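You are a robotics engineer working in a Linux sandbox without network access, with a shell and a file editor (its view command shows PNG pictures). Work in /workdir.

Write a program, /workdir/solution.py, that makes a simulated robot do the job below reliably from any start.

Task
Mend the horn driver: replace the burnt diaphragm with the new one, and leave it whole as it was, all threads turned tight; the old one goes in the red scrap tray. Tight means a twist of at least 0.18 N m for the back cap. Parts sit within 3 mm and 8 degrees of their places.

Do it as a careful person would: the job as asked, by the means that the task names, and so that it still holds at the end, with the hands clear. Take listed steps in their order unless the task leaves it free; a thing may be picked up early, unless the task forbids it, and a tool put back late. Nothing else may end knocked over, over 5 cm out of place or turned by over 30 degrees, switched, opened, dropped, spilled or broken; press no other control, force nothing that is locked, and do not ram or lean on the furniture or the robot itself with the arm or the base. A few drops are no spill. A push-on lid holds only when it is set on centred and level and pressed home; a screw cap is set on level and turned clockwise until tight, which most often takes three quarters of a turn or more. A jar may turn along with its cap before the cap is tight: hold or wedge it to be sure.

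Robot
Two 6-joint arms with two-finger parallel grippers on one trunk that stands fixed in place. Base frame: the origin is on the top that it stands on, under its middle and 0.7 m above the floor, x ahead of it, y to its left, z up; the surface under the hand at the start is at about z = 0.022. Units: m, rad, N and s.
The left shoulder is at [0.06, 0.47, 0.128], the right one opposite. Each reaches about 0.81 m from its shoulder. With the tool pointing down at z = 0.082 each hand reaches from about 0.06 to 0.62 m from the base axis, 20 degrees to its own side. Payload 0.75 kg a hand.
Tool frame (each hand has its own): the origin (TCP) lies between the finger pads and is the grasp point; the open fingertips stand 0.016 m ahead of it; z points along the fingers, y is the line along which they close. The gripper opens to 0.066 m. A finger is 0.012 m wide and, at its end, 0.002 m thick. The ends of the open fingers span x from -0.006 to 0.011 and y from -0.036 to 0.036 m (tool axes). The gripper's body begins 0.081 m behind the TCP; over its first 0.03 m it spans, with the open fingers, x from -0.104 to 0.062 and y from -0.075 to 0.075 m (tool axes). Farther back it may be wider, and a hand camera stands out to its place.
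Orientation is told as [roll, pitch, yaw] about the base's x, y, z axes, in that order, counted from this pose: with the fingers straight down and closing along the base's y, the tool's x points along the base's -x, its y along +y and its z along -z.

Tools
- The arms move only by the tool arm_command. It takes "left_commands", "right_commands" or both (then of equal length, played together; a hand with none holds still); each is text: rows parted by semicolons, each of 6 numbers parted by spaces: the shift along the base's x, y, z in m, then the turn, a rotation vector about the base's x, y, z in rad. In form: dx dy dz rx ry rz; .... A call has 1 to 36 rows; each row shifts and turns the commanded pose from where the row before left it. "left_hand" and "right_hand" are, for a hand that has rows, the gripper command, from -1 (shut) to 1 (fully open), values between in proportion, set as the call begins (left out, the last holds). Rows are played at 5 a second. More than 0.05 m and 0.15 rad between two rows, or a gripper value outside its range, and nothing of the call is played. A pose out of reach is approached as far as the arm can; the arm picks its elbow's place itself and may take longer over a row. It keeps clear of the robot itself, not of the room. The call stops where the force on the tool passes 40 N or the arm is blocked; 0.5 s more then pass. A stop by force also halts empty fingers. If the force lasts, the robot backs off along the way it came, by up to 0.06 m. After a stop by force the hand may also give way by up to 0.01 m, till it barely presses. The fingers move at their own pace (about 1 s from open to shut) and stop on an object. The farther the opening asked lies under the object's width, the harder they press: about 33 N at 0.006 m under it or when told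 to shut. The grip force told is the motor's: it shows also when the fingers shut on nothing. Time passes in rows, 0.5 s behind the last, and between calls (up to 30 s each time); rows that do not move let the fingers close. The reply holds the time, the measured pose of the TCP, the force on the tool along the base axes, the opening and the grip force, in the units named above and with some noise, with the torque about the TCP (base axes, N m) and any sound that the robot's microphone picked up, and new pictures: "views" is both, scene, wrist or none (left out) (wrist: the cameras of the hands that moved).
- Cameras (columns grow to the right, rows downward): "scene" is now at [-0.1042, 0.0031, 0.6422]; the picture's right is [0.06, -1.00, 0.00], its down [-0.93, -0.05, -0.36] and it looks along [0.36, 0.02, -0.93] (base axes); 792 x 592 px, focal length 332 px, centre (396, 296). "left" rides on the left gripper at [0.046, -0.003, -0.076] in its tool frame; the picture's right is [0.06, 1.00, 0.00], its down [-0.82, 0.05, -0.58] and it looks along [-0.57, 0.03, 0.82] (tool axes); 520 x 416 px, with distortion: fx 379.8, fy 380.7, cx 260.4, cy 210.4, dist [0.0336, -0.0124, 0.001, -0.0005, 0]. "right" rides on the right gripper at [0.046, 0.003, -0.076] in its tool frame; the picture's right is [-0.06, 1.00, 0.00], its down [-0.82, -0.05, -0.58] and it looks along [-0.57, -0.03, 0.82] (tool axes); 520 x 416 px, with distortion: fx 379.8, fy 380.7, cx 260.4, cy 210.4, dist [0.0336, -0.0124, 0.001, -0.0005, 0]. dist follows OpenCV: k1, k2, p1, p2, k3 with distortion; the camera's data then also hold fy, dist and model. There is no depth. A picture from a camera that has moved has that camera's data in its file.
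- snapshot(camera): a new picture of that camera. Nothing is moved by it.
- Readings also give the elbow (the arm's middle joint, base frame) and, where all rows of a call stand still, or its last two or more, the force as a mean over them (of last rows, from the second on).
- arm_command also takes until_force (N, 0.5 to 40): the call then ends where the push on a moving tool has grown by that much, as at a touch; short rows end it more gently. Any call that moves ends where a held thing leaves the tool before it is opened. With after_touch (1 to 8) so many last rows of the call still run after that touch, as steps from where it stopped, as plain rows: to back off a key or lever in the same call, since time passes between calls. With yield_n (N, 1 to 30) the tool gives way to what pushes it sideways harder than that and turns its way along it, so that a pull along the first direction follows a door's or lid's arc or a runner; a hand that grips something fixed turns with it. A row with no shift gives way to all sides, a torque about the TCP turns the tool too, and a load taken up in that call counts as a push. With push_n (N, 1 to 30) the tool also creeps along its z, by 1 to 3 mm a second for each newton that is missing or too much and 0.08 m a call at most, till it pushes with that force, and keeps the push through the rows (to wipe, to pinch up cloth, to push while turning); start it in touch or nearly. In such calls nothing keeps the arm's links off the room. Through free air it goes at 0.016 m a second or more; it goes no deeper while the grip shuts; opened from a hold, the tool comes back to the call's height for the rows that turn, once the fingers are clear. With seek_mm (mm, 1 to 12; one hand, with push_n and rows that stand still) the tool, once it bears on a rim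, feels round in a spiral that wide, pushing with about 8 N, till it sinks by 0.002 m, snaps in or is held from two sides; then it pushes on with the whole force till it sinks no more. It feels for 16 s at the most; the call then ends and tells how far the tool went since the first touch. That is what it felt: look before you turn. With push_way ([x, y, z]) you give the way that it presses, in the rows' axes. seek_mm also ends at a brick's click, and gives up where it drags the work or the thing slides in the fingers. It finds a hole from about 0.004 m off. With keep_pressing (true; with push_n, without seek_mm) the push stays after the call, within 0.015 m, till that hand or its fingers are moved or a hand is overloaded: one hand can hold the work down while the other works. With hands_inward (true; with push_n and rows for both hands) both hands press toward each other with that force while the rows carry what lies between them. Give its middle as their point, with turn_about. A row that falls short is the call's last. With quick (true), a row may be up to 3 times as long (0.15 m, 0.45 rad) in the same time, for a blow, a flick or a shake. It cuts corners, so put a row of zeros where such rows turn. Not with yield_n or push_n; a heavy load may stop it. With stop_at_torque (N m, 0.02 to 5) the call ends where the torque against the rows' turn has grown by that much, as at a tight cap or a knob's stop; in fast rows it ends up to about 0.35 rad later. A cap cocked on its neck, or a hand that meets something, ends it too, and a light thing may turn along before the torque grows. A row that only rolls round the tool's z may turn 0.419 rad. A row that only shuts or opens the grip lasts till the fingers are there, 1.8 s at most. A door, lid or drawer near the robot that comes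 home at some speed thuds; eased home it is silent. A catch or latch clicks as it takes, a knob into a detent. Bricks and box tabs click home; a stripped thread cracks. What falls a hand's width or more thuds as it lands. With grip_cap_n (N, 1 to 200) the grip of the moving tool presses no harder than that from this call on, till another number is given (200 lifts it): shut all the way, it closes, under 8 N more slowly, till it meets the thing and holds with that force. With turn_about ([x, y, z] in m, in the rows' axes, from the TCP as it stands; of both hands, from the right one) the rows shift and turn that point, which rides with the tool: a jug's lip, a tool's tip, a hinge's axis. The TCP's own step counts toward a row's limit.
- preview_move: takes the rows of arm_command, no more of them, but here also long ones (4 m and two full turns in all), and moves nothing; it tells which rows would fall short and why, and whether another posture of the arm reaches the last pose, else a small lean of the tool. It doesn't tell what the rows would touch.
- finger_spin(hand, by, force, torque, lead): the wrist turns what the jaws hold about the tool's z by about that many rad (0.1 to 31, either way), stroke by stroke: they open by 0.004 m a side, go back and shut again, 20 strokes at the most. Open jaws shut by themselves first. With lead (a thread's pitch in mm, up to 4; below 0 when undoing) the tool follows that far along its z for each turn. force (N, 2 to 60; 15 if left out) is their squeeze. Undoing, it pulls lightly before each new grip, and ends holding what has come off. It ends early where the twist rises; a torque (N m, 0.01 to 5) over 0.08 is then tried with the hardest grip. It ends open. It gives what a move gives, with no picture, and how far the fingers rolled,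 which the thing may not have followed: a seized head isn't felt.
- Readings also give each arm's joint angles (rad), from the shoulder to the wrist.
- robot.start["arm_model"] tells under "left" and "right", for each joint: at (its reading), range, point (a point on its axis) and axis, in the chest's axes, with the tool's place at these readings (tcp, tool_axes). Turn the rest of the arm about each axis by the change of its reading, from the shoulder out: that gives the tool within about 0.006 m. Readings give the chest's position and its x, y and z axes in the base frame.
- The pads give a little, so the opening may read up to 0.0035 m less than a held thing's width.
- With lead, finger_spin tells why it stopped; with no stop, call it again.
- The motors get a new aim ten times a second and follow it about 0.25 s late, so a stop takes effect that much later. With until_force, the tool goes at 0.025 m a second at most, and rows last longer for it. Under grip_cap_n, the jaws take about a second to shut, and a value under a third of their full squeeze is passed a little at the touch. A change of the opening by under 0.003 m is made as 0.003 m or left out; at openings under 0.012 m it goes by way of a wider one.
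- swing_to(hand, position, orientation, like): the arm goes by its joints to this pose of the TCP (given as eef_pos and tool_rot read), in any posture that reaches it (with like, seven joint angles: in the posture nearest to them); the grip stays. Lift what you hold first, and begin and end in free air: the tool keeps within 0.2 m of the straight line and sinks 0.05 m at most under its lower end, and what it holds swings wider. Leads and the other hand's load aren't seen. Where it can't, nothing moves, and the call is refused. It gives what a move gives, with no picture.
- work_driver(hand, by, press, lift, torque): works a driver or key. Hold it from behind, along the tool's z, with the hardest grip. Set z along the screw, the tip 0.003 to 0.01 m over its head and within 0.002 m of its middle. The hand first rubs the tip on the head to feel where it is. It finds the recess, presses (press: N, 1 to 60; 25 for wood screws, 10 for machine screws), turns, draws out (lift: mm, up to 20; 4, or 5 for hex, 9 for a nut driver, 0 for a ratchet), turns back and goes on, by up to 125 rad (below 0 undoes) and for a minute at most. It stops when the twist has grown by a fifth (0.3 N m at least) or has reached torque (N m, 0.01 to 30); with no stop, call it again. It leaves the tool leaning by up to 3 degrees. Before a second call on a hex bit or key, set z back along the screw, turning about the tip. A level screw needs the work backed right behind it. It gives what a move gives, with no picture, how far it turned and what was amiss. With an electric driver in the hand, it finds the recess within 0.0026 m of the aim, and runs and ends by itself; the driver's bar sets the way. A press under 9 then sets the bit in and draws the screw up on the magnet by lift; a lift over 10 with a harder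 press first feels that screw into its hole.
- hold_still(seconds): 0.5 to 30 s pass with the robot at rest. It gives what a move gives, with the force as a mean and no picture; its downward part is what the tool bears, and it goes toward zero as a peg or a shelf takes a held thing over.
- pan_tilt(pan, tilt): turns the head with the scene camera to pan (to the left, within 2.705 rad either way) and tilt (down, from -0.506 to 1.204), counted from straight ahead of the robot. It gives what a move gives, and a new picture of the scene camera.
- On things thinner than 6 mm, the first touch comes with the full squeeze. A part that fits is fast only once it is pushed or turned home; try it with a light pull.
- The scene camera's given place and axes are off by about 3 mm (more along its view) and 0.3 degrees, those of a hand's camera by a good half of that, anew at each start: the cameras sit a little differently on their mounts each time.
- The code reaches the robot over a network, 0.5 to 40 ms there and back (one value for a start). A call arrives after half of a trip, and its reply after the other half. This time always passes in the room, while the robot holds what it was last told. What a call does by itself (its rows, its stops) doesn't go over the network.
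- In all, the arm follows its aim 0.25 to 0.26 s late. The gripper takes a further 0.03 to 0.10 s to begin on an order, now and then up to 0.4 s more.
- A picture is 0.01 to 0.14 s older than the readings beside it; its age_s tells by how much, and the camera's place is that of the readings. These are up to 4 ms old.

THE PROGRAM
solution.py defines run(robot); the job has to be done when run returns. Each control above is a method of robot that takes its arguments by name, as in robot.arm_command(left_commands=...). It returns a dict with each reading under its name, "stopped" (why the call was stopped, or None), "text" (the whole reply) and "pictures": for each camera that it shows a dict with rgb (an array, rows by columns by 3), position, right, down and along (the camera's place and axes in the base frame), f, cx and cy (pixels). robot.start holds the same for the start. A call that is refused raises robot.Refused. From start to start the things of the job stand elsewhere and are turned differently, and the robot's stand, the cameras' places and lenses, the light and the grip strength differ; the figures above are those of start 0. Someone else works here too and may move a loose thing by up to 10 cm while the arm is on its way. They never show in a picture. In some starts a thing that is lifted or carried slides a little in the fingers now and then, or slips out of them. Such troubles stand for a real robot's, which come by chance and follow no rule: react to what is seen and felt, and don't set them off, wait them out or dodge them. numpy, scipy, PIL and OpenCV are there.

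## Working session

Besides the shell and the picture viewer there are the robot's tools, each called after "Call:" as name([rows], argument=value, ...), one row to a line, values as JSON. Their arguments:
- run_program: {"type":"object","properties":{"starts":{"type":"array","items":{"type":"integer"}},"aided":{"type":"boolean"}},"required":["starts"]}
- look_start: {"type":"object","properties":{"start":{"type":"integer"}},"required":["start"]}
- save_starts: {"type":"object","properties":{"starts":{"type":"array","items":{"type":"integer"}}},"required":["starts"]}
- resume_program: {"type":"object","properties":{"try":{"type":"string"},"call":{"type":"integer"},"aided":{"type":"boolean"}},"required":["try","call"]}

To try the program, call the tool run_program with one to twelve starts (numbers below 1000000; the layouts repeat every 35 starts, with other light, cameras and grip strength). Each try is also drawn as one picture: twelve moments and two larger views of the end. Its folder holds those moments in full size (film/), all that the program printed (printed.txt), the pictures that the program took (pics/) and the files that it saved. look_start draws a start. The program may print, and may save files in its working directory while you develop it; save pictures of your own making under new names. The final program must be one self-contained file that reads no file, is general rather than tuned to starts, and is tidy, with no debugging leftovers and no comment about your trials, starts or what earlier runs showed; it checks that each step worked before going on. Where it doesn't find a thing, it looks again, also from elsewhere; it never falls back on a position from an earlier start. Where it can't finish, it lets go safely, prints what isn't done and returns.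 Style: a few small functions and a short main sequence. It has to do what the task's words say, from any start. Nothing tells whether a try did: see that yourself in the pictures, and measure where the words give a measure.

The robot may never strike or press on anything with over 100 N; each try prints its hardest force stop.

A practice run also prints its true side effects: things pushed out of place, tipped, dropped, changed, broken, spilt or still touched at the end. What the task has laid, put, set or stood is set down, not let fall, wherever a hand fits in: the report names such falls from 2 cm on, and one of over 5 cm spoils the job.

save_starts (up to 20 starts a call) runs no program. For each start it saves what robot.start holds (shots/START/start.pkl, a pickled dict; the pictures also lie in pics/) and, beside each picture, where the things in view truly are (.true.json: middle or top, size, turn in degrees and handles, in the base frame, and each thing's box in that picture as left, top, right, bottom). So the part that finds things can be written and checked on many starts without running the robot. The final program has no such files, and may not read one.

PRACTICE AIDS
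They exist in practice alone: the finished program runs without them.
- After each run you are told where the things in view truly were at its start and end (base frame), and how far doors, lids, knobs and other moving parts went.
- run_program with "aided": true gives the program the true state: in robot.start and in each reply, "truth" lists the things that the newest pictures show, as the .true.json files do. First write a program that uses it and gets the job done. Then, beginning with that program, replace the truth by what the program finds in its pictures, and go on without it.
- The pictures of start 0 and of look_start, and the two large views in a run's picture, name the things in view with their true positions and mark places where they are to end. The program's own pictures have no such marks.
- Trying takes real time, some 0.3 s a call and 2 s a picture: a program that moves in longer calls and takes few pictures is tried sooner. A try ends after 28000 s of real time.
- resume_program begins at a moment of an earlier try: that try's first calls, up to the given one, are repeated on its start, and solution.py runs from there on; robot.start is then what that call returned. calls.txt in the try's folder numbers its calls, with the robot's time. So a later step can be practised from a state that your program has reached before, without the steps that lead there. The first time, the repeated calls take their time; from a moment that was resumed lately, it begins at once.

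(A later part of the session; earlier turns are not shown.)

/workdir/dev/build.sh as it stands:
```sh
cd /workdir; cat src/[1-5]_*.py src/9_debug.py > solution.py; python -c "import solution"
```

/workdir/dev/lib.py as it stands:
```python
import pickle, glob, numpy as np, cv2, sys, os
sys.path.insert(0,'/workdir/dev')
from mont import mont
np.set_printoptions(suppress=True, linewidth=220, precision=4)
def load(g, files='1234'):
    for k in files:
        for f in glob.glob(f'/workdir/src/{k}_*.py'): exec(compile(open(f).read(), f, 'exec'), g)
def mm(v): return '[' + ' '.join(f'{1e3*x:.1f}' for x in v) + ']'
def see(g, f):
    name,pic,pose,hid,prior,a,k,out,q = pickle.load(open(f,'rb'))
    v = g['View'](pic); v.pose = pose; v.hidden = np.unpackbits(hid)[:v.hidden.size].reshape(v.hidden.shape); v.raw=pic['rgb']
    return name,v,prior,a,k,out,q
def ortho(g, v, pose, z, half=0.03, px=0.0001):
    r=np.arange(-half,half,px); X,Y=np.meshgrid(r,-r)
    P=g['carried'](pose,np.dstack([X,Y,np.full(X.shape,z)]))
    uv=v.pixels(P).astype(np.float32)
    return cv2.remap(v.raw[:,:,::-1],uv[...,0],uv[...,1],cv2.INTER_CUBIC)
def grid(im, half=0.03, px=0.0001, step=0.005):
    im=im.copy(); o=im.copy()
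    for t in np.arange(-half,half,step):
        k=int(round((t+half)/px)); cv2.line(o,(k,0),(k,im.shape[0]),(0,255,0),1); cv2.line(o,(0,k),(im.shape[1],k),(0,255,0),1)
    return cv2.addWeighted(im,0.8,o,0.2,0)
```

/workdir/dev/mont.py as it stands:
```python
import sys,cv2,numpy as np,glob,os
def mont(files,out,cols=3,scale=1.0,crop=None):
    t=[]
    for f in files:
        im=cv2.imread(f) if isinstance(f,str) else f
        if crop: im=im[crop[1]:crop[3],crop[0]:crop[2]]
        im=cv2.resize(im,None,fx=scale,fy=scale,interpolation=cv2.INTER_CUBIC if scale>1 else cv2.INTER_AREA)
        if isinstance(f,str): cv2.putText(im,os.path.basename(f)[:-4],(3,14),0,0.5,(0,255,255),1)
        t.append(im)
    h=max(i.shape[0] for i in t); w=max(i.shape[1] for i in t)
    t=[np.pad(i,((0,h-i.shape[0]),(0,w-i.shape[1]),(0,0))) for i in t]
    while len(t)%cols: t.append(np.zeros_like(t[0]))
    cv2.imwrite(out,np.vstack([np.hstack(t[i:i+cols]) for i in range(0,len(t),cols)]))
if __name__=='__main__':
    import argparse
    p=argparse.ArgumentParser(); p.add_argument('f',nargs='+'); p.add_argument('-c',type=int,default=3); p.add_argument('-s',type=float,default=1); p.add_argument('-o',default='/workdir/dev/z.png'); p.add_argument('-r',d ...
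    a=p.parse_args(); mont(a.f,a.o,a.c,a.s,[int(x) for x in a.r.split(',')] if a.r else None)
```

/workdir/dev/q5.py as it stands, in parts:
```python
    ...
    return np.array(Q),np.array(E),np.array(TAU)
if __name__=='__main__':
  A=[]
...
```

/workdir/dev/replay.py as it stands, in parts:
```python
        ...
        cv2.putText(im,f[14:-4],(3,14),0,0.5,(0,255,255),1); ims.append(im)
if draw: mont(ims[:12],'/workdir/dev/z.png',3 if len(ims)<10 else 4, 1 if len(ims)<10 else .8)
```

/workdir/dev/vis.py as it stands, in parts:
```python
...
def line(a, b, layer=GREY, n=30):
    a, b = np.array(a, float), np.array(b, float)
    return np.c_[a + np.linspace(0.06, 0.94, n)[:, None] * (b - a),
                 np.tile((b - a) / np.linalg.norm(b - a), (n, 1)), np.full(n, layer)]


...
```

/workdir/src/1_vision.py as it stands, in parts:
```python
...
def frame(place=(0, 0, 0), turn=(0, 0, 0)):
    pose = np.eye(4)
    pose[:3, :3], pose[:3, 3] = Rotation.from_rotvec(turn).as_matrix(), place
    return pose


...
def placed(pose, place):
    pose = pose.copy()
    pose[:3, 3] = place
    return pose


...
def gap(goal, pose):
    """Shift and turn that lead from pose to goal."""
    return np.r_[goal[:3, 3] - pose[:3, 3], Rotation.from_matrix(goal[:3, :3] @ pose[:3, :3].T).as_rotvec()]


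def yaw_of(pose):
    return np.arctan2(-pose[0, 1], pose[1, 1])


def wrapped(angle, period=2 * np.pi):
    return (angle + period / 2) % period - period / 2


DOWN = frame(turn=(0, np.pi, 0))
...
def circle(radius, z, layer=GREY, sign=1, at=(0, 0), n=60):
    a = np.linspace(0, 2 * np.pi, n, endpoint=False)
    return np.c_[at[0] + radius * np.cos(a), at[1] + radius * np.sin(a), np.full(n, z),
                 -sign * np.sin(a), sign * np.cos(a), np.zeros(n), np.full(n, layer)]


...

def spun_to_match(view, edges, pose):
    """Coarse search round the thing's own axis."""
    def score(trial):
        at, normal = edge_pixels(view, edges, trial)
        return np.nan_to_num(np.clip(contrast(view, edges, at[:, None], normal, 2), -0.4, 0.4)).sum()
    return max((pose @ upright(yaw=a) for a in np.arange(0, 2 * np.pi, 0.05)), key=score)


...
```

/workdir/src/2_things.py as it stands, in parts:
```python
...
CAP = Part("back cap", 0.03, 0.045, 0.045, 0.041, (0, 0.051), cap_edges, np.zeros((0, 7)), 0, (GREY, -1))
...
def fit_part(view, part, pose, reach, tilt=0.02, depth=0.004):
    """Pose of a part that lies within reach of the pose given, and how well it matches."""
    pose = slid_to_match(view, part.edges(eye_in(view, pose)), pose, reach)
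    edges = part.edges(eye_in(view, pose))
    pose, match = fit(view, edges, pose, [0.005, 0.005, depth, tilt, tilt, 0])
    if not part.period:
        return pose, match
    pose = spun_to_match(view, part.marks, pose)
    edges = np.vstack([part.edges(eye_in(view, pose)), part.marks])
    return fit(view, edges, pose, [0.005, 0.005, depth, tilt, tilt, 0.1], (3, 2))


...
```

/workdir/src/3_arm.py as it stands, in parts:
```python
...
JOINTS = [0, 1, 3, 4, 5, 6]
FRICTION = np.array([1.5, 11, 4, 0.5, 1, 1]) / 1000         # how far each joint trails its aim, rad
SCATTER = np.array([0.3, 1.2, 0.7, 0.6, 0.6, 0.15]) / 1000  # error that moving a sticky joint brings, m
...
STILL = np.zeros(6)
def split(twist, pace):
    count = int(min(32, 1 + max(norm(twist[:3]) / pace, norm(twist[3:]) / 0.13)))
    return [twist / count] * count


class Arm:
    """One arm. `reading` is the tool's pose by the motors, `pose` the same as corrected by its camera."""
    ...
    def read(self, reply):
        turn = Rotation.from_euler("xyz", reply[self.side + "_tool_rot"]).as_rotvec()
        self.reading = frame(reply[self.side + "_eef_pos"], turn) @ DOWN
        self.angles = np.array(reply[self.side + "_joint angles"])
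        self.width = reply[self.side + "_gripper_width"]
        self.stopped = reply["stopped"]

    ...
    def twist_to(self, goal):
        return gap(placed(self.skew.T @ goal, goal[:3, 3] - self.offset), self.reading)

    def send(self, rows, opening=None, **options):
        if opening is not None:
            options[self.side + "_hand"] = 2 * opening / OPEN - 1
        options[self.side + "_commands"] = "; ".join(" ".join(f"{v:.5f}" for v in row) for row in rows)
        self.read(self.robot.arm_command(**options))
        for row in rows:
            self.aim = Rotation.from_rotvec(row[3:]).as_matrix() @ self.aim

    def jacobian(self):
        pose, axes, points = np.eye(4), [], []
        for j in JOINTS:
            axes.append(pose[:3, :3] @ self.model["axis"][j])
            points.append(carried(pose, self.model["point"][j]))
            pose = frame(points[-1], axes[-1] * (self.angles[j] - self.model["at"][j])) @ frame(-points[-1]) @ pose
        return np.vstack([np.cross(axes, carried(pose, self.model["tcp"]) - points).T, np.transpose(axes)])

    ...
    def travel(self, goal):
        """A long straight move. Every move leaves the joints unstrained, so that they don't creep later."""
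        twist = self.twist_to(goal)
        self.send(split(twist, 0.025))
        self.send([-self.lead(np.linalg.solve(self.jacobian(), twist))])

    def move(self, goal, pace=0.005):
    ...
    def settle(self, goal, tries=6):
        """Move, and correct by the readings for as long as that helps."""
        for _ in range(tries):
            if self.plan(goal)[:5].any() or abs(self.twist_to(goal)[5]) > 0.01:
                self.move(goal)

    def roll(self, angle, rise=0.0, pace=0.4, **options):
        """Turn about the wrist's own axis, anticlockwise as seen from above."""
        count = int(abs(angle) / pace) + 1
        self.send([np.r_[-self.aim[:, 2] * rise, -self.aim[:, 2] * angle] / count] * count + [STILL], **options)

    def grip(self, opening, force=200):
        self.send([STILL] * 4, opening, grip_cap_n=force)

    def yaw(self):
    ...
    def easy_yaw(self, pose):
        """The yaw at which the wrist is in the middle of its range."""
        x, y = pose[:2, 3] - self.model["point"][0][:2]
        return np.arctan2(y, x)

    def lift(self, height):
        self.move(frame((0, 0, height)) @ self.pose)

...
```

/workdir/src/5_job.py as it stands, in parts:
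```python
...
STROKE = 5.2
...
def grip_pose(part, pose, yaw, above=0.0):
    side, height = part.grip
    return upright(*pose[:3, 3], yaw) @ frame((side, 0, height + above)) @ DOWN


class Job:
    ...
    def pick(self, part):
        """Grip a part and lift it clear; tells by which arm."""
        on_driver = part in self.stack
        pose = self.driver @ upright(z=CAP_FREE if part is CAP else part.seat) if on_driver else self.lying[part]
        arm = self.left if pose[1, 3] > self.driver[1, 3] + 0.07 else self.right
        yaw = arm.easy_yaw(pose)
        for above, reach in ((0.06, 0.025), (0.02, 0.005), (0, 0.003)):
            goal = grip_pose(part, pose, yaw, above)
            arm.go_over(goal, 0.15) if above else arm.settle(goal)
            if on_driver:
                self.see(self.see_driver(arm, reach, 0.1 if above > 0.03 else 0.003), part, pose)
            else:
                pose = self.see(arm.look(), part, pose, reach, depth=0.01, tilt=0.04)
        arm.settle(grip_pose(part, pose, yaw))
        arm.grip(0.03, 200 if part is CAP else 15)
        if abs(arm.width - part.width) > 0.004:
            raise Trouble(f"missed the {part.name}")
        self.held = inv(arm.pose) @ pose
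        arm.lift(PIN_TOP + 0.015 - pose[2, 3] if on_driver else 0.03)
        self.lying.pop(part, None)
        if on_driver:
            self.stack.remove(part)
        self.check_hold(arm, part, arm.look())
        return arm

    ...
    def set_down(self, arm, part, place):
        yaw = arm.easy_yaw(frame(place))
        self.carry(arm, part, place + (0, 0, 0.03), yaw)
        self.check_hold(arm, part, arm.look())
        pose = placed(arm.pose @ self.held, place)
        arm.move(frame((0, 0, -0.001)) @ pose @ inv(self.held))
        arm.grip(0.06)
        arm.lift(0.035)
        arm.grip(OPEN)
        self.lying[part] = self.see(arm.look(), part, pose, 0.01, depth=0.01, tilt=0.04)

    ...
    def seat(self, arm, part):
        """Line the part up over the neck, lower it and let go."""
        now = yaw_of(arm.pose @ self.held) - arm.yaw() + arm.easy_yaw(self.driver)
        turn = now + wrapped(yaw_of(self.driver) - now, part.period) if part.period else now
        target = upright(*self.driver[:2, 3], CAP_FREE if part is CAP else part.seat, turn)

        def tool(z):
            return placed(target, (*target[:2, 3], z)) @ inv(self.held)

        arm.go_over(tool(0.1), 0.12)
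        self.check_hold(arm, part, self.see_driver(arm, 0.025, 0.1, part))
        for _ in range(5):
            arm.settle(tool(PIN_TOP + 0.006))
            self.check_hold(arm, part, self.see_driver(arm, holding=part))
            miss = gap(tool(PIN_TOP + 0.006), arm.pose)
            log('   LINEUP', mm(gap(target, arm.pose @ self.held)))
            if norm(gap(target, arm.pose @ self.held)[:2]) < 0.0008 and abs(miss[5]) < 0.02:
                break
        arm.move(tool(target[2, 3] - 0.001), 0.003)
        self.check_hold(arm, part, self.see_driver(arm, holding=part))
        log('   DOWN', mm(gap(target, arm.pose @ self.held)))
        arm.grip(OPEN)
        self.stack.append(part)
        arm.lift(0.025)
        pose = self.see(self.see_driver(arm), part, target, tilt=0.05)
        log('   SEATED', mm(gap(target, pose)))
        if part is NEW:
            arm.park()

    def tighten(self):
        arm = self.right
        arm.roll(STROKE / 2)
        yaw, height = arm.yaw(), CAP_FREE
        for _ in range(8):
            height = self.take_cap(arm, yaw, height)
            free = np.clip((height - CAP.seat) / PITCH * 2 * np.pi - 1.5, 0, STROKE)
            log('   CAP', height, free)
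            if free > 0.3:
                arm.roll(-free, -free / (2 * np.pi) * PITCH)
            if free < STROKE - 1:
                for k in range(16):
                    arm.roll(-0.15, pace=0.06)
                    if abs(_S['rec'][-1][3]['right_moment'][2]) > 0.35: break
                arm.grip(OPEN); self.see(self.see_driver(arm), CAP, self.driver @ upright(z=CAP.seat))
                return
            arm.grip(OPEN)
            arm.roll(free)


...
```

```bash
cd /workdir; cat > dev/j2.py <<'EOF'
from lib import *
load(globals())
class R: pass
d=sys.argv[1]; lo,hi=map(int,sys.argv[2:4]); side='right'
model,rec=pickle.load(open(f'/workdir/runs/{d}/rec.pkl','rb'))
r=R(); r.start=dict(rec[0][3],arm_model=model); arm=Arm(r,side); aim=placed(DOWN,arm.reading[:3,3])
for n,name,kw,o in rec[1:]:
    if name!='arm_command' or side+'_commands' not in kw: continue
    rows=np.array([x.split() for x in kw[side+'_commands'].split(';')],float)
    J0=arm.jacobian(); before=arm.reading; arm.read(o); J=(J0+arm.jacobian())/2
    for row in rows: aim=placed(frame(turn=row[3:])@aim,aim[:3,3]+row[:3])
    got=np.linalg.solve(J,gap(arm.reading,before)); cmd=np.linalg.solve(J,rows.sum(0))
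    e=np.linalg.solve(arm.jacobian(),gap(aim,arm.reading))
    if lo<=n<=hi: print(n,len(rows),'z %.0f'%(arm.reading[2,3]*1e3),'cmd',mm(cmd[:4]),'got',mm(got[:4]),'state',mm(e[:5]))
EOF
cd dev; python j2.py 013_start3 50 157
```

```text
50 4 z 100 cmd [0.0 -0.0 -0.0 0.0] got [0.0 1.0 -1.8 1.7] state [-3.0 -3.3 -1.2 2.5 -16.0]
51 7 z 101 cmd [22.2 -1.7 2.2 -49.2] got [1.8 0.1 -0.9 -1.4] state [-3.1 -1.9 -2.5 0.3 -12.7]
52 4 z 100 cmd [0.0 -0.0 -0.0 0.0] got [-3.2 0.2 0.0 1.9] state [0.2 -2.1 -2.6 -1.6 -12.1]
53 7 z 114 cmd [0.0 -20.3 -39.6 0.0] got [-0.1 -11.2 -31.2 2.0] state [0.3 -10.6 -11.8 -3.6 -6.2]
54 2 z 115 cmd [2.7 0.3 -0.5 -6.0] got [0.9 -1.2 0.7 0.1] state [-0.5 -9.5 -12.4 -3.8 -5.8]
55 3 z 165 cmd [0.0 -38.9 -134.1 -3.2] got [0.9 -26.1 -133.5 -7.5] state [-1.3 -17.5 -19.4 0.2 -1.8]
56 1 z 166 cmd [-1.5 11.0 4.1 0.5] got [-0.6 -0.2 -2.0 2.2] state [-2.1 -6.3 -13.5 -1.6 -7.9]
57 5 z 165 cmd [-0.0 0.0 17.2 0.0] got [-1.5 -0.2 2.4 0.1] state [-0.6 -6.1 1.6 -1.6 -17.6]
58 4 z 159 cmd [2.2 0.1 14.9 0.0] got [4.0 0.6 17.7 -1.9] state [-2.5 -6.7 -1.1 0.3 -11.2]
59 4 z 160 cmd [-1.0 0.0 -3.4 0.0] got [-0.6 -0.8 0.3 1.0] state [-2.9 -5.8 -4.8 -0.7 -7.5]
61 11 z 127 cmd [1.7 7.5 119.5 0.1] got [0.9 -0.2 112.7 1.7] state [-2.1 1.5 2.7 -2.3 -11.3]
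62 5 z 118 cmd [0.0 13.0 -0.2 -0.0] got [-0.3 15.5 5.4 -0.3] state [-1.8 -1.1 -3.0 -2.0 -11.0]
63 4 z 119 cmd [-0.0 -0.0 -10.0 -0.0] got [0.7 0.0 -1.7 -0.1] state [-2.5 -1.1 -11.3 -2.0 -7.8]
65 7 z 101 cmd [-0.9 23.1 28.2 0.0] got [-2.8 26.9 21.9 -1.6] state [-0.6 -5.4 -4.3 -0.4 -8.4]
66 4 z 101 cmd [2.5 0.0 0.0 0.0] got [1.9 1.4 -1.9 -0.1] state [-0.0 -6.8 -2.4 -0.3 -8.2]
68 4 z 101 cmd [0.0 -0.0 0.0 0.0] got [0.1 -0.8 1.9 0.0] state [-0.1 -6.0 -4.2 -0.4 -3.5]
69 4 z 101 cmd [0.0 -0.0 -0.0 0.0] got [0.6 -0.4 1.0 0.0] state [-0.8 -5.7 -5.2 -0.4 -2.9]
70 10 z 131 cmd [-0.0 -32.6 -73.0 0.1] got [1.4 -25.7 -66.5 -2.4] state [-2.2 -10.9 -14.0 2.1 -2.9]
72 5 z 139 cmd [-294.7 -13.2 -9.7 -5.5] got [-291.3 -9.5 -13.7 -1.1] state [-2.7 -12.8 -12.1 -2.0 -7.2]
73 1 z 140 cmd [1.5 -11.0 4.0 0.5] got [-0.0 -0.5 -0.9 -0.0] state [-1.2 -23.3 -7.3 -1.5 -11.6]
74 2 z 106 cmd [-3.4 41.3 109.1 -3.9] got [-1.4 11.8 100.7 0.4] state [-3.1 5.2 3.1 -5.9 -14.8]
75 1 z 104 cmd [1.5 -11.0 -4.0 0.5] got [-0.2 0.6 2.6 -5.3] state [-1.4 -6.4 -3.4 -0.2 -12.7]
76 8 z 80 cmd [-1.4 44.0 18.9 0.0] got [-1.3 45.1 19.9 -0.0] state [-1.4 -8.5 -3.6 -0.2 -10.9]
78 10 z 51 cmd [-0.1 42.3 46.5 0.1] got [-1.2 38.2 46.2 2.3] state [-0.3 -5.2 -2.1 -2.4 -14.7]
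79 4 z 51 cmd [0.0 -0.0 -0.0 0.0] got [-0.2 0.1 -0.2 -0.0] state [-0.1 -5.3 -1.9 -2.4 -14.8]
80 10 z 81 cmd [0.0 -48.3 -52.6 0.0] got [0.1 -39.8 -47.3 -1.4] state [-0.1 -12.6 -9.0 -0.8 -3.4]
81 4 z 81 cmd [0.0 -0.0 -0.0 0.0] got [-0.4 -0.3 -0.3 2.1] state [0.3 -12.4 -8.7 -2.9 -4.0]
83 17 z 150 cmd [0.1 -63.5 -141.8 0.1] got [-0.7 -54.1 -159.9 -0.5] state [1.0 -17.9 4.0 -2.1 -13.2]
84 6 z 150 cmd [295.2 -3.1 8.6 7.6] got [292.2 -12.7 18.3 5.5] state [2.5 -7.8 -6.5 -0.4 -10.4]
85 1 z 150 cmd [-1.5 -11.0 4.0 -0.5] got [0.3 -0.9 0.3 0.0] state [0.7 -17.9 -2.9 -0.9 -10.0]
86 5 z 145 cmd [2.7 19.8 -0.3 0.0] got [5.2 12.3 -0.9 -1.0] state [-1.8 -10.7 -1.7 0.1 -10.0]
87 4 z 143 cmd [-2.0 0.0 11.6 -0.0] got [0.6 1.6 4.5 -3.1] state [-4.4 -12.3 5.5 3.2 -16.7]
88 4 z 142 cmd [-1.2 0.0 3.0 -0.0] got [-3.7 -1.1 6.8 0.9] state [-2.0 -11.2 1.7 2.4 -14.0]
90 2 z 120 cmd [-0.7 29.2 60.8 6.8] got [-0.5 12.6 57.5 0.3] state [-2.2 5.5 5.1 9.0 -19.1]
91 1 z 119 cmd [1.5 -11.0 -3.9 -0.5] got [0.3 1.2 0.6 3.2] state [-1.1 -6.7 0.5 5.4 -11.3]
92 7 z 103 cmd [1.1 26.3 21.0 0.1] got [1.9 27.4 16.1 6.3] state [-1.9 -8.1 5.8 -0.9 -16.4]
93 4 z 101 cmd [-3.7 0.0 2.0 -0.0] got [-4.3 0.1 6.5 1.0] state [-1.3 -8.2 1.3 -1.8 -11.7]
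94 4 z 101 cmd [0.0 -0.0 -2.4 -0.0] got [0.4 -0.1 0.4 -2.0] state [-1.7 -8.2 -1.5 0.2 -9.3]
96 7 z 84 cmd [-0.0 21.4 33.5 0.1] got [0.2 17.2 33.6 0.3] state [-1.9 -4.3 -1.1 -0.1 -14.7]
97 4 z 82 cmd [-0.0 0.0 5.9 -0.0] got [-0.4 0.4 6.1 -1.0] state [-1.4 -4.7 -1.1 0.9 -15.7]
98 4 z 82 cmd [0.9 -0.0 0.0 0.0] got [0.0 0.2 -0.6 -0.0] state [-0.6 -4.9 -0.4 0.9 -16.1]
99 4 z 82 cmd [0.8 -0.0 0.0 0.0] got [0.0 -0.0 -0.0 0.0] state [0.2 -4.9 -0.4 0.9 -16.1]
100 4 z 82 cmd [0.8 0.0 -0.0 0.0] got [2.5 -0.5 0.4 1.0] state [-1.5 -4.4 -0.8 -0.1 -12.4]
101 4 z 82 cmd [-2.1 -0.0 0.0 0.0] got [0.5 -0.0 0.0 -1.1] state [-4.1 -4.4 -0.8 0.9 -12.4]
103 4 z 82 cmd [-2.4 0.0 -0.0 -0.0] got [-4.6 0.5 -0.0 -0.0] state [-1.9 -4.9 -0.8 1.0 -12.9]
104 4 z 82 cmd [2.2 -0.0 0.0 -0.0] got [-0.0 -0.1 -0.1 0.0] state [0.3 -4.8 -0.6 0.9 -13.1]
105 4 z 82 cmd [2.2 -0.0 0.0 0.0] got [0.6 0.2 -0.3 -0.1] state [1.8 -5.0 -0.3 1.2 -15.3]
106 4 z 82 cmd [1.6 0.0 -0.0 0.0] got [0.4 -0.3 0.6 2.1] state [3.0 -4.6 -0.9 -1.0 -15.1]
107 4 z 82 cmd [0.0 -0.0 -0.0 0.0] got [0.4 -0.0 1.0 0.1] state [2.6 -4.6 -1.9 -1.1 -9.1]
108 8 z 100 cmd [0.0 -25.4 -39.3 0.0] got [3.7 -17.3 -38.0 -0.4] state [-1.1 -12.1 -4.2 -0.7 -11.3]
110 6 z 103 cmd [-212.9 267.1 -434.5 -3.4] got [-214.1 250.6 -415.6 -2.3] state [2.3 7.2 -25.8 -1.7 0.1]
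111 1 z 104 cmd [1.5 -11.0 4.0 0.5] got [3.7 2.9 -8.4 -4.1] state [0.1 -6.5 -13.7 2.9 -7.2]
112 3 z 60 cmd [-2.1 55.9 82.0 3.5] got [-0.1 41.4 78.1 0.5] state [-1.9 6.5 -7.5 5.9 -7.3]
113 1 z 60 cmd [1.5 -11.0 -4.0 -0.5] got [-1.3 0.7 2.0 4.1] state [0.9 -5.2 -13.4 1.3 -4.7]
114 7 z 42 cmd [-1.1 26.8 14.0 0.0] got [0.0 25.1 15.2 1.1] state [-0.2 -4.4 -13.2 0.2 -7.3]
115 4 z 43 cmd [-1.5 -0.0 0.0 0.0] got [-2.6 1.3 -3.3 -0.0] state [0.9 -5.7 -9.9 0.3 -12.6]
116 4 z 43 cmd [1.1 -0.0 0.0 0.0] got [0.0 -0.1 -1.5 0.0] state [2.0 -5.6 -8.4 0.3 -12.3]
118 10 z 17 cmd [0.0 32.6 48.7 0.0] got [0.7 32.2 33.9 -0.5] state [1.4 -5.7 7.4 0.8 -18.8]
119 4 z 17 cmd [0.0 -0.0 0.0 0.0] got [-0.0 0.9 -1.3 -0.0] state [1.4 -6.6 8.7 0.8 -19.2]
120 10 z 42 cmd [-0.0 -44.6 -43.9 0.0] got [1.0 -31.3 -32.5 -0.6] state [0.3 -19.0 -4.7 1.5 -7.5]
121 4 z 42 cmd [0.0 -0.0 0.0 0.0] got [-0.0 -0.1 -0.1 -0.0] state [0.3 -18.9 -4.6 1.5 -7.7]
123 25 z 147 cmd [-0.6 -69.1 -242.7 0.6] got [-0.3 -50.9 -269.9 -3.0] state [-0.0 -27.6 6.2 5.0 -12.8]
124 6 z 152 cmd [211.2 -314.9 495.0 1.3] got [213.4 -312.9 480.0 2.1] state [-2.7 -28.1 11.0 4.2 -15.2]
125 1 z 151 cmd [-1.5 11.0 -4.0 -0.5] got [0.5 1.3 1.4 1.1] state [-4.7 -18.4 5.6 2.5 -9.4]
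126 7 z 132 cmd [-3.6 2.2 62.9 0.0] got [-6.1 -2.1 67.4 1.2] state [-2.2 -15.0 2.2 1.5 -13.4]
127 4 z 132 cmd [2.0 0.0 0.0 -0.0] got [0.1 0.3 -0.8 0.1] state [-0.3 -15.2 3.1 1.5 -18.5]
128 4 z 132 cmd [1.9 -0.0 0.0 -0.0] got [0.3 0.7 -1.5 -0.9] state [1.2 -15.9 4.7 2.4 -16.2]
130 2 z 109 cmd [5.9 36.9 50.7 -4.9] got [5.7 22.5 46.5 -2.8] state [1.4 -1.6 9.3 0.2 -14.5]
131 1 z 109 cmd [-1.5 -11.0 -4.0 0.5] got [1.2 0.2 2.5 -3.1] state [-1.3 -12.9 2.8 3.8 -11.8]
132 7 z 94 cmd [-0.0 25.9 19.4 0.0] got [-0.1 23.3 18.2 0.1] state [-1.2 -10.6 4.7 3.7 -13.2]
133 4 z 93 cmd [0.0 -0.0 5.1 -0.0] got [0.6 -0.1 0.8 -1.0] state [-1.8 -10.5 8.9 4.8 -16.9]
134 4 z 91 cmd [-0.0 -0.0 2.5 -0.0] got [-0.8 0.2 7.2 1.1] state [-1.0 -10.8 4.3 3.7 -14.5]
136 7 z 72 cmd [-1.7 28.1 26.3 0.0] got [0.4 23.3 34.4 -0.0] state [-3.2 -6.5 -3.1 4.0 -9.7]
137 4 z 72 cmd [-2.1 0.0 0.0 -0.0] got [-5.1 0.7 -1.5 -0.8] state [-0.0 -7.1 -1.5 4.7 -10.3]
138 4 z 72 cmd [3.4 -0.0 0.0 -0.0] got [4.0 -0.6 0.2 2.1] state [-0.6 -6.5 -1.7 2.6 -8.7]
139 4 z 72 cmd [-1.5 -0.0 0.0 0.0] got [-2.0 0.1 0.5 0.0] state [-0.1 -6.7 -2.2 2.5 -6.0]
141 4 z 72 cmd [0.8 -0.0 0.0 -0.0] got [-0.5 0.6 -0.6 2.2] state [1.2 -7.3 -1.6 0.4 -7.0]
142 4 z 72 cmd [0.0 -0.0 -0.0 0.0] got [0.8 -0.1 -0.2 -2.2] state [0.4 -7.2 -1.5 2.5 -8.2]
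143 10 z 100 cmd [-0.0 -38.3 -55.4 0.0] got [3.2 -28.6 -55.4 -0.4] state [-2.8 -15.7 -3.3 2.8 -11.9]
145 7 z 113 cmd [-3.9 -552.5 673.2 -8.8] got [-4.7 -559.7 646.9 -2.9] state [-3.6 -9.9 17.6 -3.0 -29.9]
146 1 z 112 cmd [1.5 11.0 -4.0 0.5] got [2.2 -3.0 5.8 -4.3] state [-4.4 4.2 7.8 1.8 -22.2]
147 3 z 59 cmd [-1.1 99.9 108.2 -1.4] got [-3.1 96.8 106.4 0.6] state [-2.4 10.4 7.5 -0.1 -17.4]
148 1 z 59 cmd [1.5 -11.0 -4.0 0.5] got [0.0 1.0 0.2 -0.1] state [-0.9 -1.6 3.2 0.4 -18.1]
149 6 z 48 cmd [0.0 26.2 17.4 -0.0] got [0.2 27.0 17.0 -1.1] state [-1.0 -2.4 3.6 1.4 -15.1]
150 4 z 48 cmd [1.3 0.0 0.0 0.0] got [0.0 0.6 -0.2 -0.2] state [0.2 -2.9 3.8 1.7 -12.2]
151 4 z 48 cmd [1.3 -0.0 0.0 0.0] got [1.9 -0.5 0.6 -1.3] state [-0.4 -2.4 3.2 3.0 -11.2]
153 10 z 20 cmd [1.2 80.6 43.3 0.0] got [2.5 69.2 41.5 -1.0] state [-1.6 9.8 4.4 4.3 -24.6]
154 4 z 20 cmd [0.0 -0.0 -0.0 0.0] got [-1.3 0.9 -1.5 2.6] state [-0.4 8.9 5.9 1.7 -28.2]
155 10 z 52 cmd [0.0 -91.5 -50.1 0.0] got [1.4 -85.1 -40.1 -0.3] state [-1.7 1.9 -3.4 1.9 -11.9]
156 4 z 52 cmd [0.0 -0.0 -0.0 0.0] got [0.4 -0.2 -0.2 -1.2] state [-2.1 2.1 -3.2 3.1 -12.2]
```

```bash
cd /workdir; cat dev/plot.py | head -40; cat > dev/j3.py <<'EOF'
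from lib import *
load(globals())
class R: pass
def series(d,side='right'):
    model,rec=pickle.load(open(f'/workdir/runs/{d}/rec.pkl','rb'))
    r=R(); r.start=dict(rec[0][3],arm_model=model); arm=Arm(r,side); aim=placed(DOWN,arm.reading[:3,3]); e=np.zeros(6); out=[]
    for n,name,kw,o in rec[1:]:
        if name!='arm_command' or side+'_commands' not in kw: continue
        rows=np.array([x.split() for x in kw[side+'_commands'].split(';')],float)
        J0=arm.jacobian(); before=arm.reading; arm.read(o); J=(J0+arm.jacobian())/2
        for row in rows: aim=placed(frame(turn=row[3:])@aim,aim[:3,3]+row[:3])
        got=np.linalg.solve(J,gap(arm.reading,before)); cmd=np.linalg.solve(J,rows.sum(0))
        ismove=len(rows)>=4 and np.allclose(rows[0],-rows[-1]) and abs(rows[0]).max()>0
        lead=np.linalg.solve(J0,rows[0])
        e1=np.linalg.solve(arm.jacobian(),gap(aim,arm.reading))
        if ismove: out.append((n,arm.reading[:3,3],cmd*1e3,lead*1e3,got*1e3,e*1e3,e1*1e3))
        e=e1
    return out
if __name__=='__main__':
  W=520;H=380; ims=[]
  for j in range(5):
    im=np.full((H,W,3),255,np.uint8); S=8 if j!=1 else 5
    cv2.line(im,(0,H//2),(W,H//2),(200,)*3); cv2.line(im,(W//2,0),(W//2,H),(200,)*3)
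    for t in range(-40,41,5): cv2.line(im,(W//2+t*S,H//2-3),(W//2+t*S,H//2+3),(0,0,0)); cv2.line(im,(W//2-3,H//2+t*S),(W//2+3,H//2+t*S),(0,0,0))
    for d,col in zip(sys.argv[1:],((255,0,0),(0,150,0),(0,0,255),(0,0,0))):
        s=[x for x in series(d) if abs(x[1][0]-0.14)<0.02 and abs(x[1][1]+0.025)<0.05 and x[1][2]<0.135]
        bias=np.median([x[6][j] for x in s])
        for n,p,cmd,lead,got,e0,e1 in s:
            if abs(cmd[j])<0.3: continue
            x=np.clip(e0[j]-bias+lead[j]+cmd[j],-W/2/S+1,W/2/S-1); y=e1[j]-bias+lead[j]
            cv2.circle(im,(int(W/2+x*S),int(H/2-y*S)),3,col,-1)
    cv2.putText(im,f'joint {j}: x peak push, y residual push (5 mrad ticks)',(5,15),0,.5,(0,0,0)); ims.append(im)
  mont(ims,'/workdir/dev/z.png',3)
EOF
cd dev; python j3.py 013_start0 013_start3 013_start8
```

```text
import cv2,numpy as np
COL=[(200,80,0),(0,130,255),(0,0,0),(0,160,0),(0,0,220),(160,0,160)]
def plot(series,title='',w=380,h=190):
    im=np.full((h,w,3),255,np.uint8); lo=min(np.nanmin(s) for s in series); hi=max(np.nanmax(s) for s in series); lo-=.05*(hi-lo)+1e-6; hi+=.05*(hi-lo)+1e-6
    st=10**np.floor(np.log10((hi-lo)/2)); st*=5 if (hi-lo)/st>14 else 2 if (hi-lo)/st>8 else 1
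    Y=lambda v:int((hi-v)/(hi-lo)*(h-1))
    for g in np.arange(np.ceil(lo/st),hi/st)*st:
        cv2.line(im,(0,Y(g)),(w,Y(g)),(215,215,215)); cv2.putText(im,f'{g:g}',(0,Y(g)),0,.35,(90,90,90))
    for s,c in zip(series,COL):
        p=np.array([(25+int(i/max(1,len(s)-1)*(w-30)),Y(v)) for i,v in enumerate(s)])
        cv2.polylines(im,[p],False,c,1,cv2.LINE_AA)
        for u in p: cv2.circle(im,tuple(u),1,c,-1)
    cv2.putText(im,title,(w-130,12),0,.45,(0,0,0)); cv2.rectangle(im,(0,0),(w-1,h-1),(0,0,0)); return im
```

View /workdir/dev/z.png

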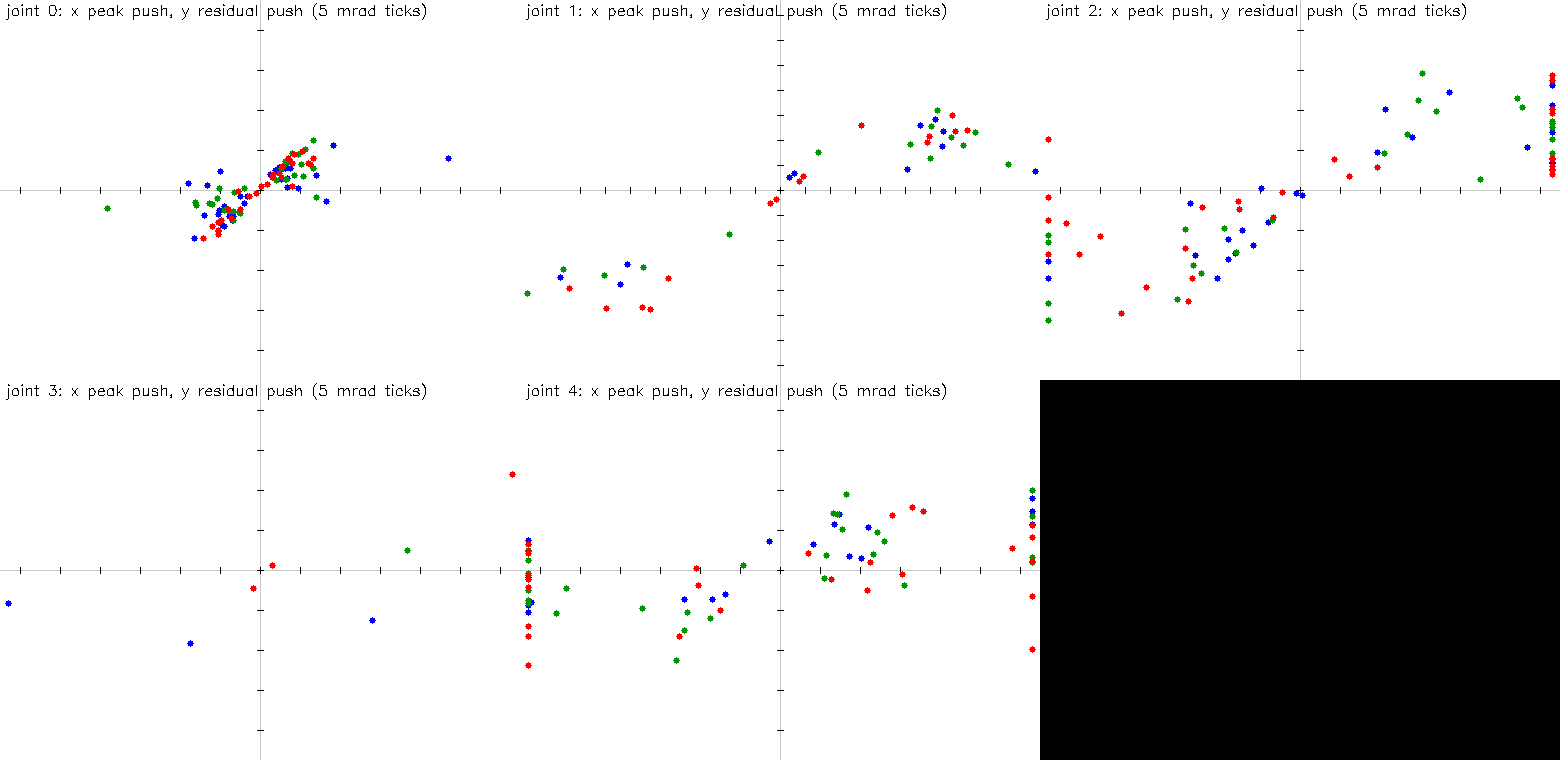

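```bash
cd /workdir; python - <<'EOF'
s=open('src/1_vision.py').read()
s=s.replace('def spun_to_match(view, edges, pose):','def spun_to_match(view, edges, pose, period):')
s=s.replace('for a in np.arange(0, 2 * np.pi, 0.05)), key=score)','for a in np.arange(-period / 2, period / 2, 0.05)), key=score)')
open('src/1_vision.py','w').write(s)
s=open('src/2_things.py').read()
s=s.replace('spun_to_match(view, part.marks, pose)','spun_to_match(view, part.marks, pose, part.period)')
open('src/2_things.py','w').write(s)
s=open('src/3_arm.py').read()
s=s.replace('[1.5, 11, 4, 0.5, 1, 1]) / 1000        ','[2, 15, 7, 1, 4, 1]) / 1000            ')
s=s.replace('''        twist = self.twist_to(goal)
        self.send(split(twist, 0.025))
        self.send([-self.lead(np.linalg.solve(self.jacobian(), twist))])
''','''        turn = self.wrist(goal) - self.wrist(self.pose)
        if abs(turn) > 2:
            self.roll(turn)
        twist = self.twist_to(goal)
        self.send(split(twist, 0.025))
        self.send([-self.jacobian() @ np.clip(np.linalg.solve(self.jacobian(), twist) / 2, -FRICTION, FRICTION)])
''')
s=s.replace('''    def grip(self, opening, force=200):
        self.send([STILL] * 4, opening, grip_cap_n=force)
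''','''    def grip(self, opening):
        self.send([STILL] * 4, opening)
''')
s=s.replace('''    def lift(self''','''    def wrist(self, pose):
        return wrapped(yaw_of(pose) - self.easy_yaw(pose))

    def work_yaw(self, pose, along=False):
        """A yaw that keeps the gripper's long side toward the robot; along: closing along the pose's y."""
        yaw = self.easy_yaw(pose) - self.outward
        return yaw + wrapped(yaw_of(pose) - yaw, np.pi) if along else yaw

    def lift(self''')
open('src/3_arm.py','w').write(s)
s=open('src/5_job.py').read()
s=s.replace('''        yaw = arm.easy_yaw(pose)
        for above, reach in ((0.06, 0.025), (0.02, 0.005), (0, 0.003)):
            goal = grip_pose(part, pose, yaw, above)
''','''        for above, reach in ((0.06, 0.025), (0.02, 0.005), (0, 0.003)):
            goal = grip_pose(part, pose, arm.work_yaw(pose, part is not CAP), above)
''')
s=s.replace('''        arm.settle(grip_pose(part, pose, yaw))
        arm.grip(0.03, 200 if part is CAP else 15)
''','''        arm.settle(grip_pose(part, pose, arm.work_yaw(pose, part is not CAP)))
        arm.grip(0.03)
''')
s=s.replace('''        yaw = arm.easy_yaw(frame(place))
''','''        yaw = arm.work_yaw(frame(place))
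''')
s=s.replace('arm.yaw() + arm.easy_yaw(self.driver)\n','arm.yaw() + arm.work_yaw(self.driver)\n')
s=s.replace('''        arm.roll(STROKE / 2)
        yaw, height''','''        arm.roll(STROKE / 2 - arm.wrist(arm.pose))
        yaw, height''')
open('src/5_job.py','w').write(s)
EOF
sh dev/build.sh
```

```text
(no output)
```

Call:
run_program(starts=[0,3,8], aided=true)

```text
start 0: the program ran to its end; ended at 264 s after 173 calls; force stops 0; side effects: hd new is still touched; picture: runs/014_start0/film.png
truly, at the start (base frame, m): new diaphragm middle [0.179, 0.133, 0.01], turned -109.0 degrees; back cap middle [0.14, -0.05, 0.067], turned -90.0 degrees; scrap top [0.091, -0.221, 0.004], turned -114.0 degrees; radio volume knob middle [0.341, 0.11, 0.106], turned to 0.0 degrees (shut 0.0, open 270.0); radio tuning knob middle [0.341, 0.133, 0.106], turned to 0.0 degrees (shut 0.0, open 270.0); radio tone knob middle [0.341, 0.156, 0.106], turned to 0.0 degrees (shut 0.0, open 270.0); amplifier board middle [0.356, -0.003, 0.066], turned -90.0 degrees; blue amplifier lead middle [0.401, 0.009, 0.054]; three-inch woofer middle [0.399, -0.056, 0.067], turned -78.0 degrees; subwoofer cabinet middle [0.407, -0.373, 0.109], turned -54.0 degrees; small transformer middle [0.468, -0.007, 0.063], turned -132.0 degrees; terminal tag middle [0.364, -0.082, 0.051], turned -40.0 degrees; square speaker box middle [0.405, -0.047, 0.026], turned -90.0 degrees; short cream wire middle [0.409, -0.099, 0.051], turned -90.0 degrees; red crocodile clip middle [0.482, -0.046, 0.053], turned 118.0 degrees; portable radio middle [0.365, 0.196, 0.057], turned -90.0 degrees
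truly, at the end (base frame, m): new diaphragm middle [0.179, 0.132, 0.041], turned -109.0 degrees; clamp ring middle [0.259, -0.003, 0.005], turned -146.0 degrees; back cap middle [0.261, -0.089, 0.023], turned 107.0 degrees; burnt diaphragm middle [0.09, -0.221, 0.009], turned -131.0 degrees; scrap top [0.091, -0.221, 0.004], turned -114.0 degrees; white parts tray middle [0.158, 0.181, 0.007], turned -109.0 degrees; radio tuning knob middle [0.341, 0.133, 0.106], turned to 0.0 degrees (shut 0.0, open 270.0); radio volume knob middle [0.341, 0.11, 0.106], turned to 0.0 degrees (shut 0.0, open 270.0); radio tone knob middle [0.341, 0.156, 0.106], turned to 0.0 degrees (shut 0.0, open 270.0); horn driver magnet middle [0.14, -0.05, 0.036], turned -90.0 degrees; portable radio middle [0.365, 0.196, 0.057], turned -90.0 degrees; amplifier board middle [0.356, -0.003, 0.066], turned -90.0 degrees; left bench drawer middle [0.125, 0.32, -0.103], slid to 0.0 (shut 0.0, open 0.28); red scrap tray middle [0.091, -0.221, 0.013], turned -114.0 degrees; black rubber strip middle [0.248, -0.349, 0.002], turned -89.0 degrees; terminal tag middle [0.364, -0.082, 0.051], turned -40.0 degrees
truly, parts that move: radio volume knob turns from 0 (shut) to 270 (open) degrees: 0 at the start, 0 to 0 on the way, 0 at the end; radio tuning knob turns from 0 (shut) to 270 (open) degrees: 0 at the start, 0 to 0 on the way, 0 at the end; radio tone knob turns from 0 (shut) to 270 (open) degrees: 0 at the start, 0 to 0 on the way, 0 at the end; right bench drawer slides from 0 (shut) to 280 (open) mm: 0 at the start, 0 to 0 on the way, 0 at the end; left bench drawer slides from 0 (shut) to 280 (open) mm: 0 at the start, 0 to 0 on the way, 0 at the end
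Not done: the new diaphragm is not where it should be

start 3: the program ran to its end; ended at 264 s after 177 calls; force stops 0; side effects: hd new is still touched; picture: runs/014_start3/film.png
truly, at the start (base frame, m): new diaphragm middle [0.123, 0.143, 0.01], turned -88.0 degrees; back cap middle [0.14, -0.05, 0.067], turned -90.0 degrees; scrap top [0.107, -0.221, 0.004], turned -121.0 degrees; radio volume knob middle [0.341, 0.11, 0.106], turned to 0.0 degrees (shut 0.0, open 270.0); amplifier board middle [0.356, -0.003, 0.066], turned -90.0 degrees; radio tuning knob middle [0.341, 0.133, 0.106], turned to 0.0 degrees (shut 0.0, open 270.0); radio tone knob middle [0.341, 0.156, 0.106], turned to 0.0 degrees (shut 0.0, open 270.0); three-inch woofer middle [0.399, -0.056, 0.067], turned -78.0 degrees; blue amplifier lead middle [0.401, 0.009, 0.054]; terminal tag middle [0.364, -0.082, 0.051], turned -40.0 degrees; square speaker box middle [0.405, -0.047, 0.026], turned -90.0 degrees; short cream wire middle [0.409, -0.099, 0.051], turned -90.0 degrees; small transformer middle [0.468, -0.007, 0.063], turned -132.0 degrees; subwoofer cabinet middle [0.407, -0.373, 0.109], turned -54.0 degrees; horn driver magnet middle [0.14, -0.05, 0.036], turned -90.0 degrees; red crocodile clip middle [0.482, -0.046, 0.053], turned 118.0 degrees
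truly, at the end (base frame, m): new diaphragm middle [0.124, 0.141, 0.043], turned -88.0 degrees; clamp ring middle [0.255, -0.001, 0.005], turned -145.0 degrees; back cap middle [0.26, -0.088, 0.023], turned -14.0 degrees; burnt diaphragm middle [0.108, -0.22, 0.009], turned -132.0 degrees; scrap top [0.108, -0.221, 0.004], turned -121.0 degrees; white parts tray middle [0.087, 0.18, 0.007], turned -88.0 degrees; horn driver magnet middle [0.14, -0.05, 0.036], turned -90.0 degrees; radio tuning knob middle [0.341, 0.133, 0.106], turned to 0.0 degrees (shut 0.0, open 270.0); radio tone knob middle [0.341, 0.156, 0.106], turned to 0.0 degrees (shut 0.0, open 270.0); radio volume knob middle [0.341, 0.11, 0.106], turned to 0.0 degrees (shut 0.0, open 270.0); left bench drawer middle [0.125, 0.32, -0.103], slid to 0.0 (shut 0.0, open 0.28); portable radio middle [0.365, 0.196, 0.057], turned -90.0 degrees; red scrap tray middle [0.108, -0.221, 0.013], turned -121.0 degrees; amplifier board middle [0.356, -0.003, 0.066], turned -90.0 degrees; black rubber strip middle [0.248, -0.349, 0.002], turned -89.0 degrees; pink repair ticket middle [0.29, -0.338, 0.001], its own corners [[0.301, -0.302, 0.0], [0.253, -0.337, 0.0], [0.279, -0.374, 0.0], [0.327, -0.339, 0.0]], 100% lying open
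truly, parts that move: radio volume knob turns from 0 (shut) to 270 (open) degrees: 0 at the start, 0 to 0 on the way, 0 at the end; radio tuning knob turns from 0 (shut) to 270 (open) degrees: 0 at the start, 0 to 0 on the way, 0 at the end; radio tone knob turns from 0 (shut) to 270 (open) degrees: 0 at the start, 0 to 0 on the way, 0 at the end; right bench drawer slides from 0 (shut) to 280 (open) mm: 0 at the start, 0 to 0 on the way, 0 at the end; left bench drawer slides from 0 (shut) to 280 (open) mm: 0 at the start, 0 to 0 on the way, 0 at the end
Not done: the new diaphragm is not where it should be

start 8: the program ran to its end; ended at 263 s after 174 calls; force stops 0; side effects: hd new is still touched; picture: runs/014_start8/film.png
truly, at the start (base frame, m): new diaphragm middle [0.117, 0.171, 0.01], turned -115.0 degrees; back cap middle [0.14, 0.0, 0.067], turned -90.0 degrees; scrap top [0.138, -0.203, 0.004], turned -72.0 degrees; radio volume knob middle [0.341, 0.16, 0.106], turned to 0.0 degrees (shut 0.0, open 270.0); radio tuning knob middle [0.341, 0.183, 0.106], turned to 0.0 degrees (shut 0.0, open 270.0); radio tone knob middle [0.341, 0.206, 0.106], turned to 0.0 degrees (shut 0.0, open 270.0); radio mode slider middle [0.34, 0.245, 0.104], slid to 0.0 (shut 0.0, open 0.012); amplifier board middle [0.356, 0.047, 0.066], turned -90.0 degrees; blue amplifier lead middle [0.401, 0.059, 0.054]; portable radio middle [0.365, 0.246, 0.057], turned -90.0 degrees; three-inch woofer middle [0.399, -0.006, 0.067], turned -78.0 degrees; blue cable hank middle [0.433, 0.306, 0.062], turned -90.0 degrees; small transformer middle [0.468, 0.043, 0.063], turned -132.0 degrees; terminal tag middle [0.364, -0.032, 0.051], turned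 -40.0 degrees; subwoofer cabinet middle [0.407, -0.323, 0.109], turned -54.0 degrees; square speaker box middle [0.405, 0.003, 0.026], turned -90.0 degrees
truly, at the end (base frame, m): new diaphragm middle [0.117, 0.168, 0.038], turned -115.0 degrees; clamp ring middle [0.257, 0.046, 0.005], turned -144.0 degrees; back cap middle [0.256, -0.042, 0.023], turned -1.0 degrees; burnt diaphragm middle [0.139, -0.203, 0.009], turned -140.0 degrees; scrap top [0.138, -0.203, 0.004], turned -72.0 degrees; white parts tray middle [0.101, 0.22, 0.007], turned -115.0 degrees; horn driver magnet middle [0.141, -0.001, 0.036], turned -91.0 degrees; radio volume knob middle [0.341, 0.16, 0.106], turned to 0.0 degrees (shut 0.0, open 270.0); radio tuning knob middle [0.341, 0.183, 0.106], turned to 0.0 degrees (shut 0.0, open 270.0); radio tone knob middle [0.341, 0.206, 0.106], turned to 0.0 degrees (shut 0.0, open 270.0); left bench drawer middle [0.125, 0.37, -0.103], slid to 0.0 (shut 0.0, open 0.28); red scrap tray middle [0.138, -0.203, 0.013], turned -72.0 degrees; portable radio middle [0.365, 0.246, 0.057], turned -90.0 degrees; amplifier board middle [0.356, 0.047, 0.066], turned -90.0 degrees; black rubber strip middle [0.248, -0.299, 0.002], turned -89.0 degrees; pink repair ticket middle [0.29, -0.288, 0.001], its own corners [[0.301, -0.252, 0.0], [0.252, -0.287, 0.0], [0.279, -0.324, 0.0], [0.327, -0.289, 0.0]], 100% lying open
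truly, parts that move: radio volume knob turns from 0 (shut) to 270 (open) degrees: 0 at the start, 0 to 0 on the way, 0 at the end; radio tuning knob turns from 0 (shut) to 270 (open) degrees: 0 at the start, 0 to 0 on the way, 0 at the end; radio tone knob turns from 0 (shut) to 270 (open) degrees: 0 at the start, 0 to 0 on the way, 0 at the end; radio mode slider slides from 0 (shut) to 12 (open) mm: 0 at the start, 0 to 0 on the way, 0 at the end; right bench drawer slides from 0 (shut) to 280 (open) mm: 0 at the start, 0 to 0 on the way, 0 at the end; left bench drawer slides from 0 (shut) to 280 (open) mm: 0 at the start, 0 to 0 on the way, 0 at the end
Not done: the new diaphragm is not where it should be
```

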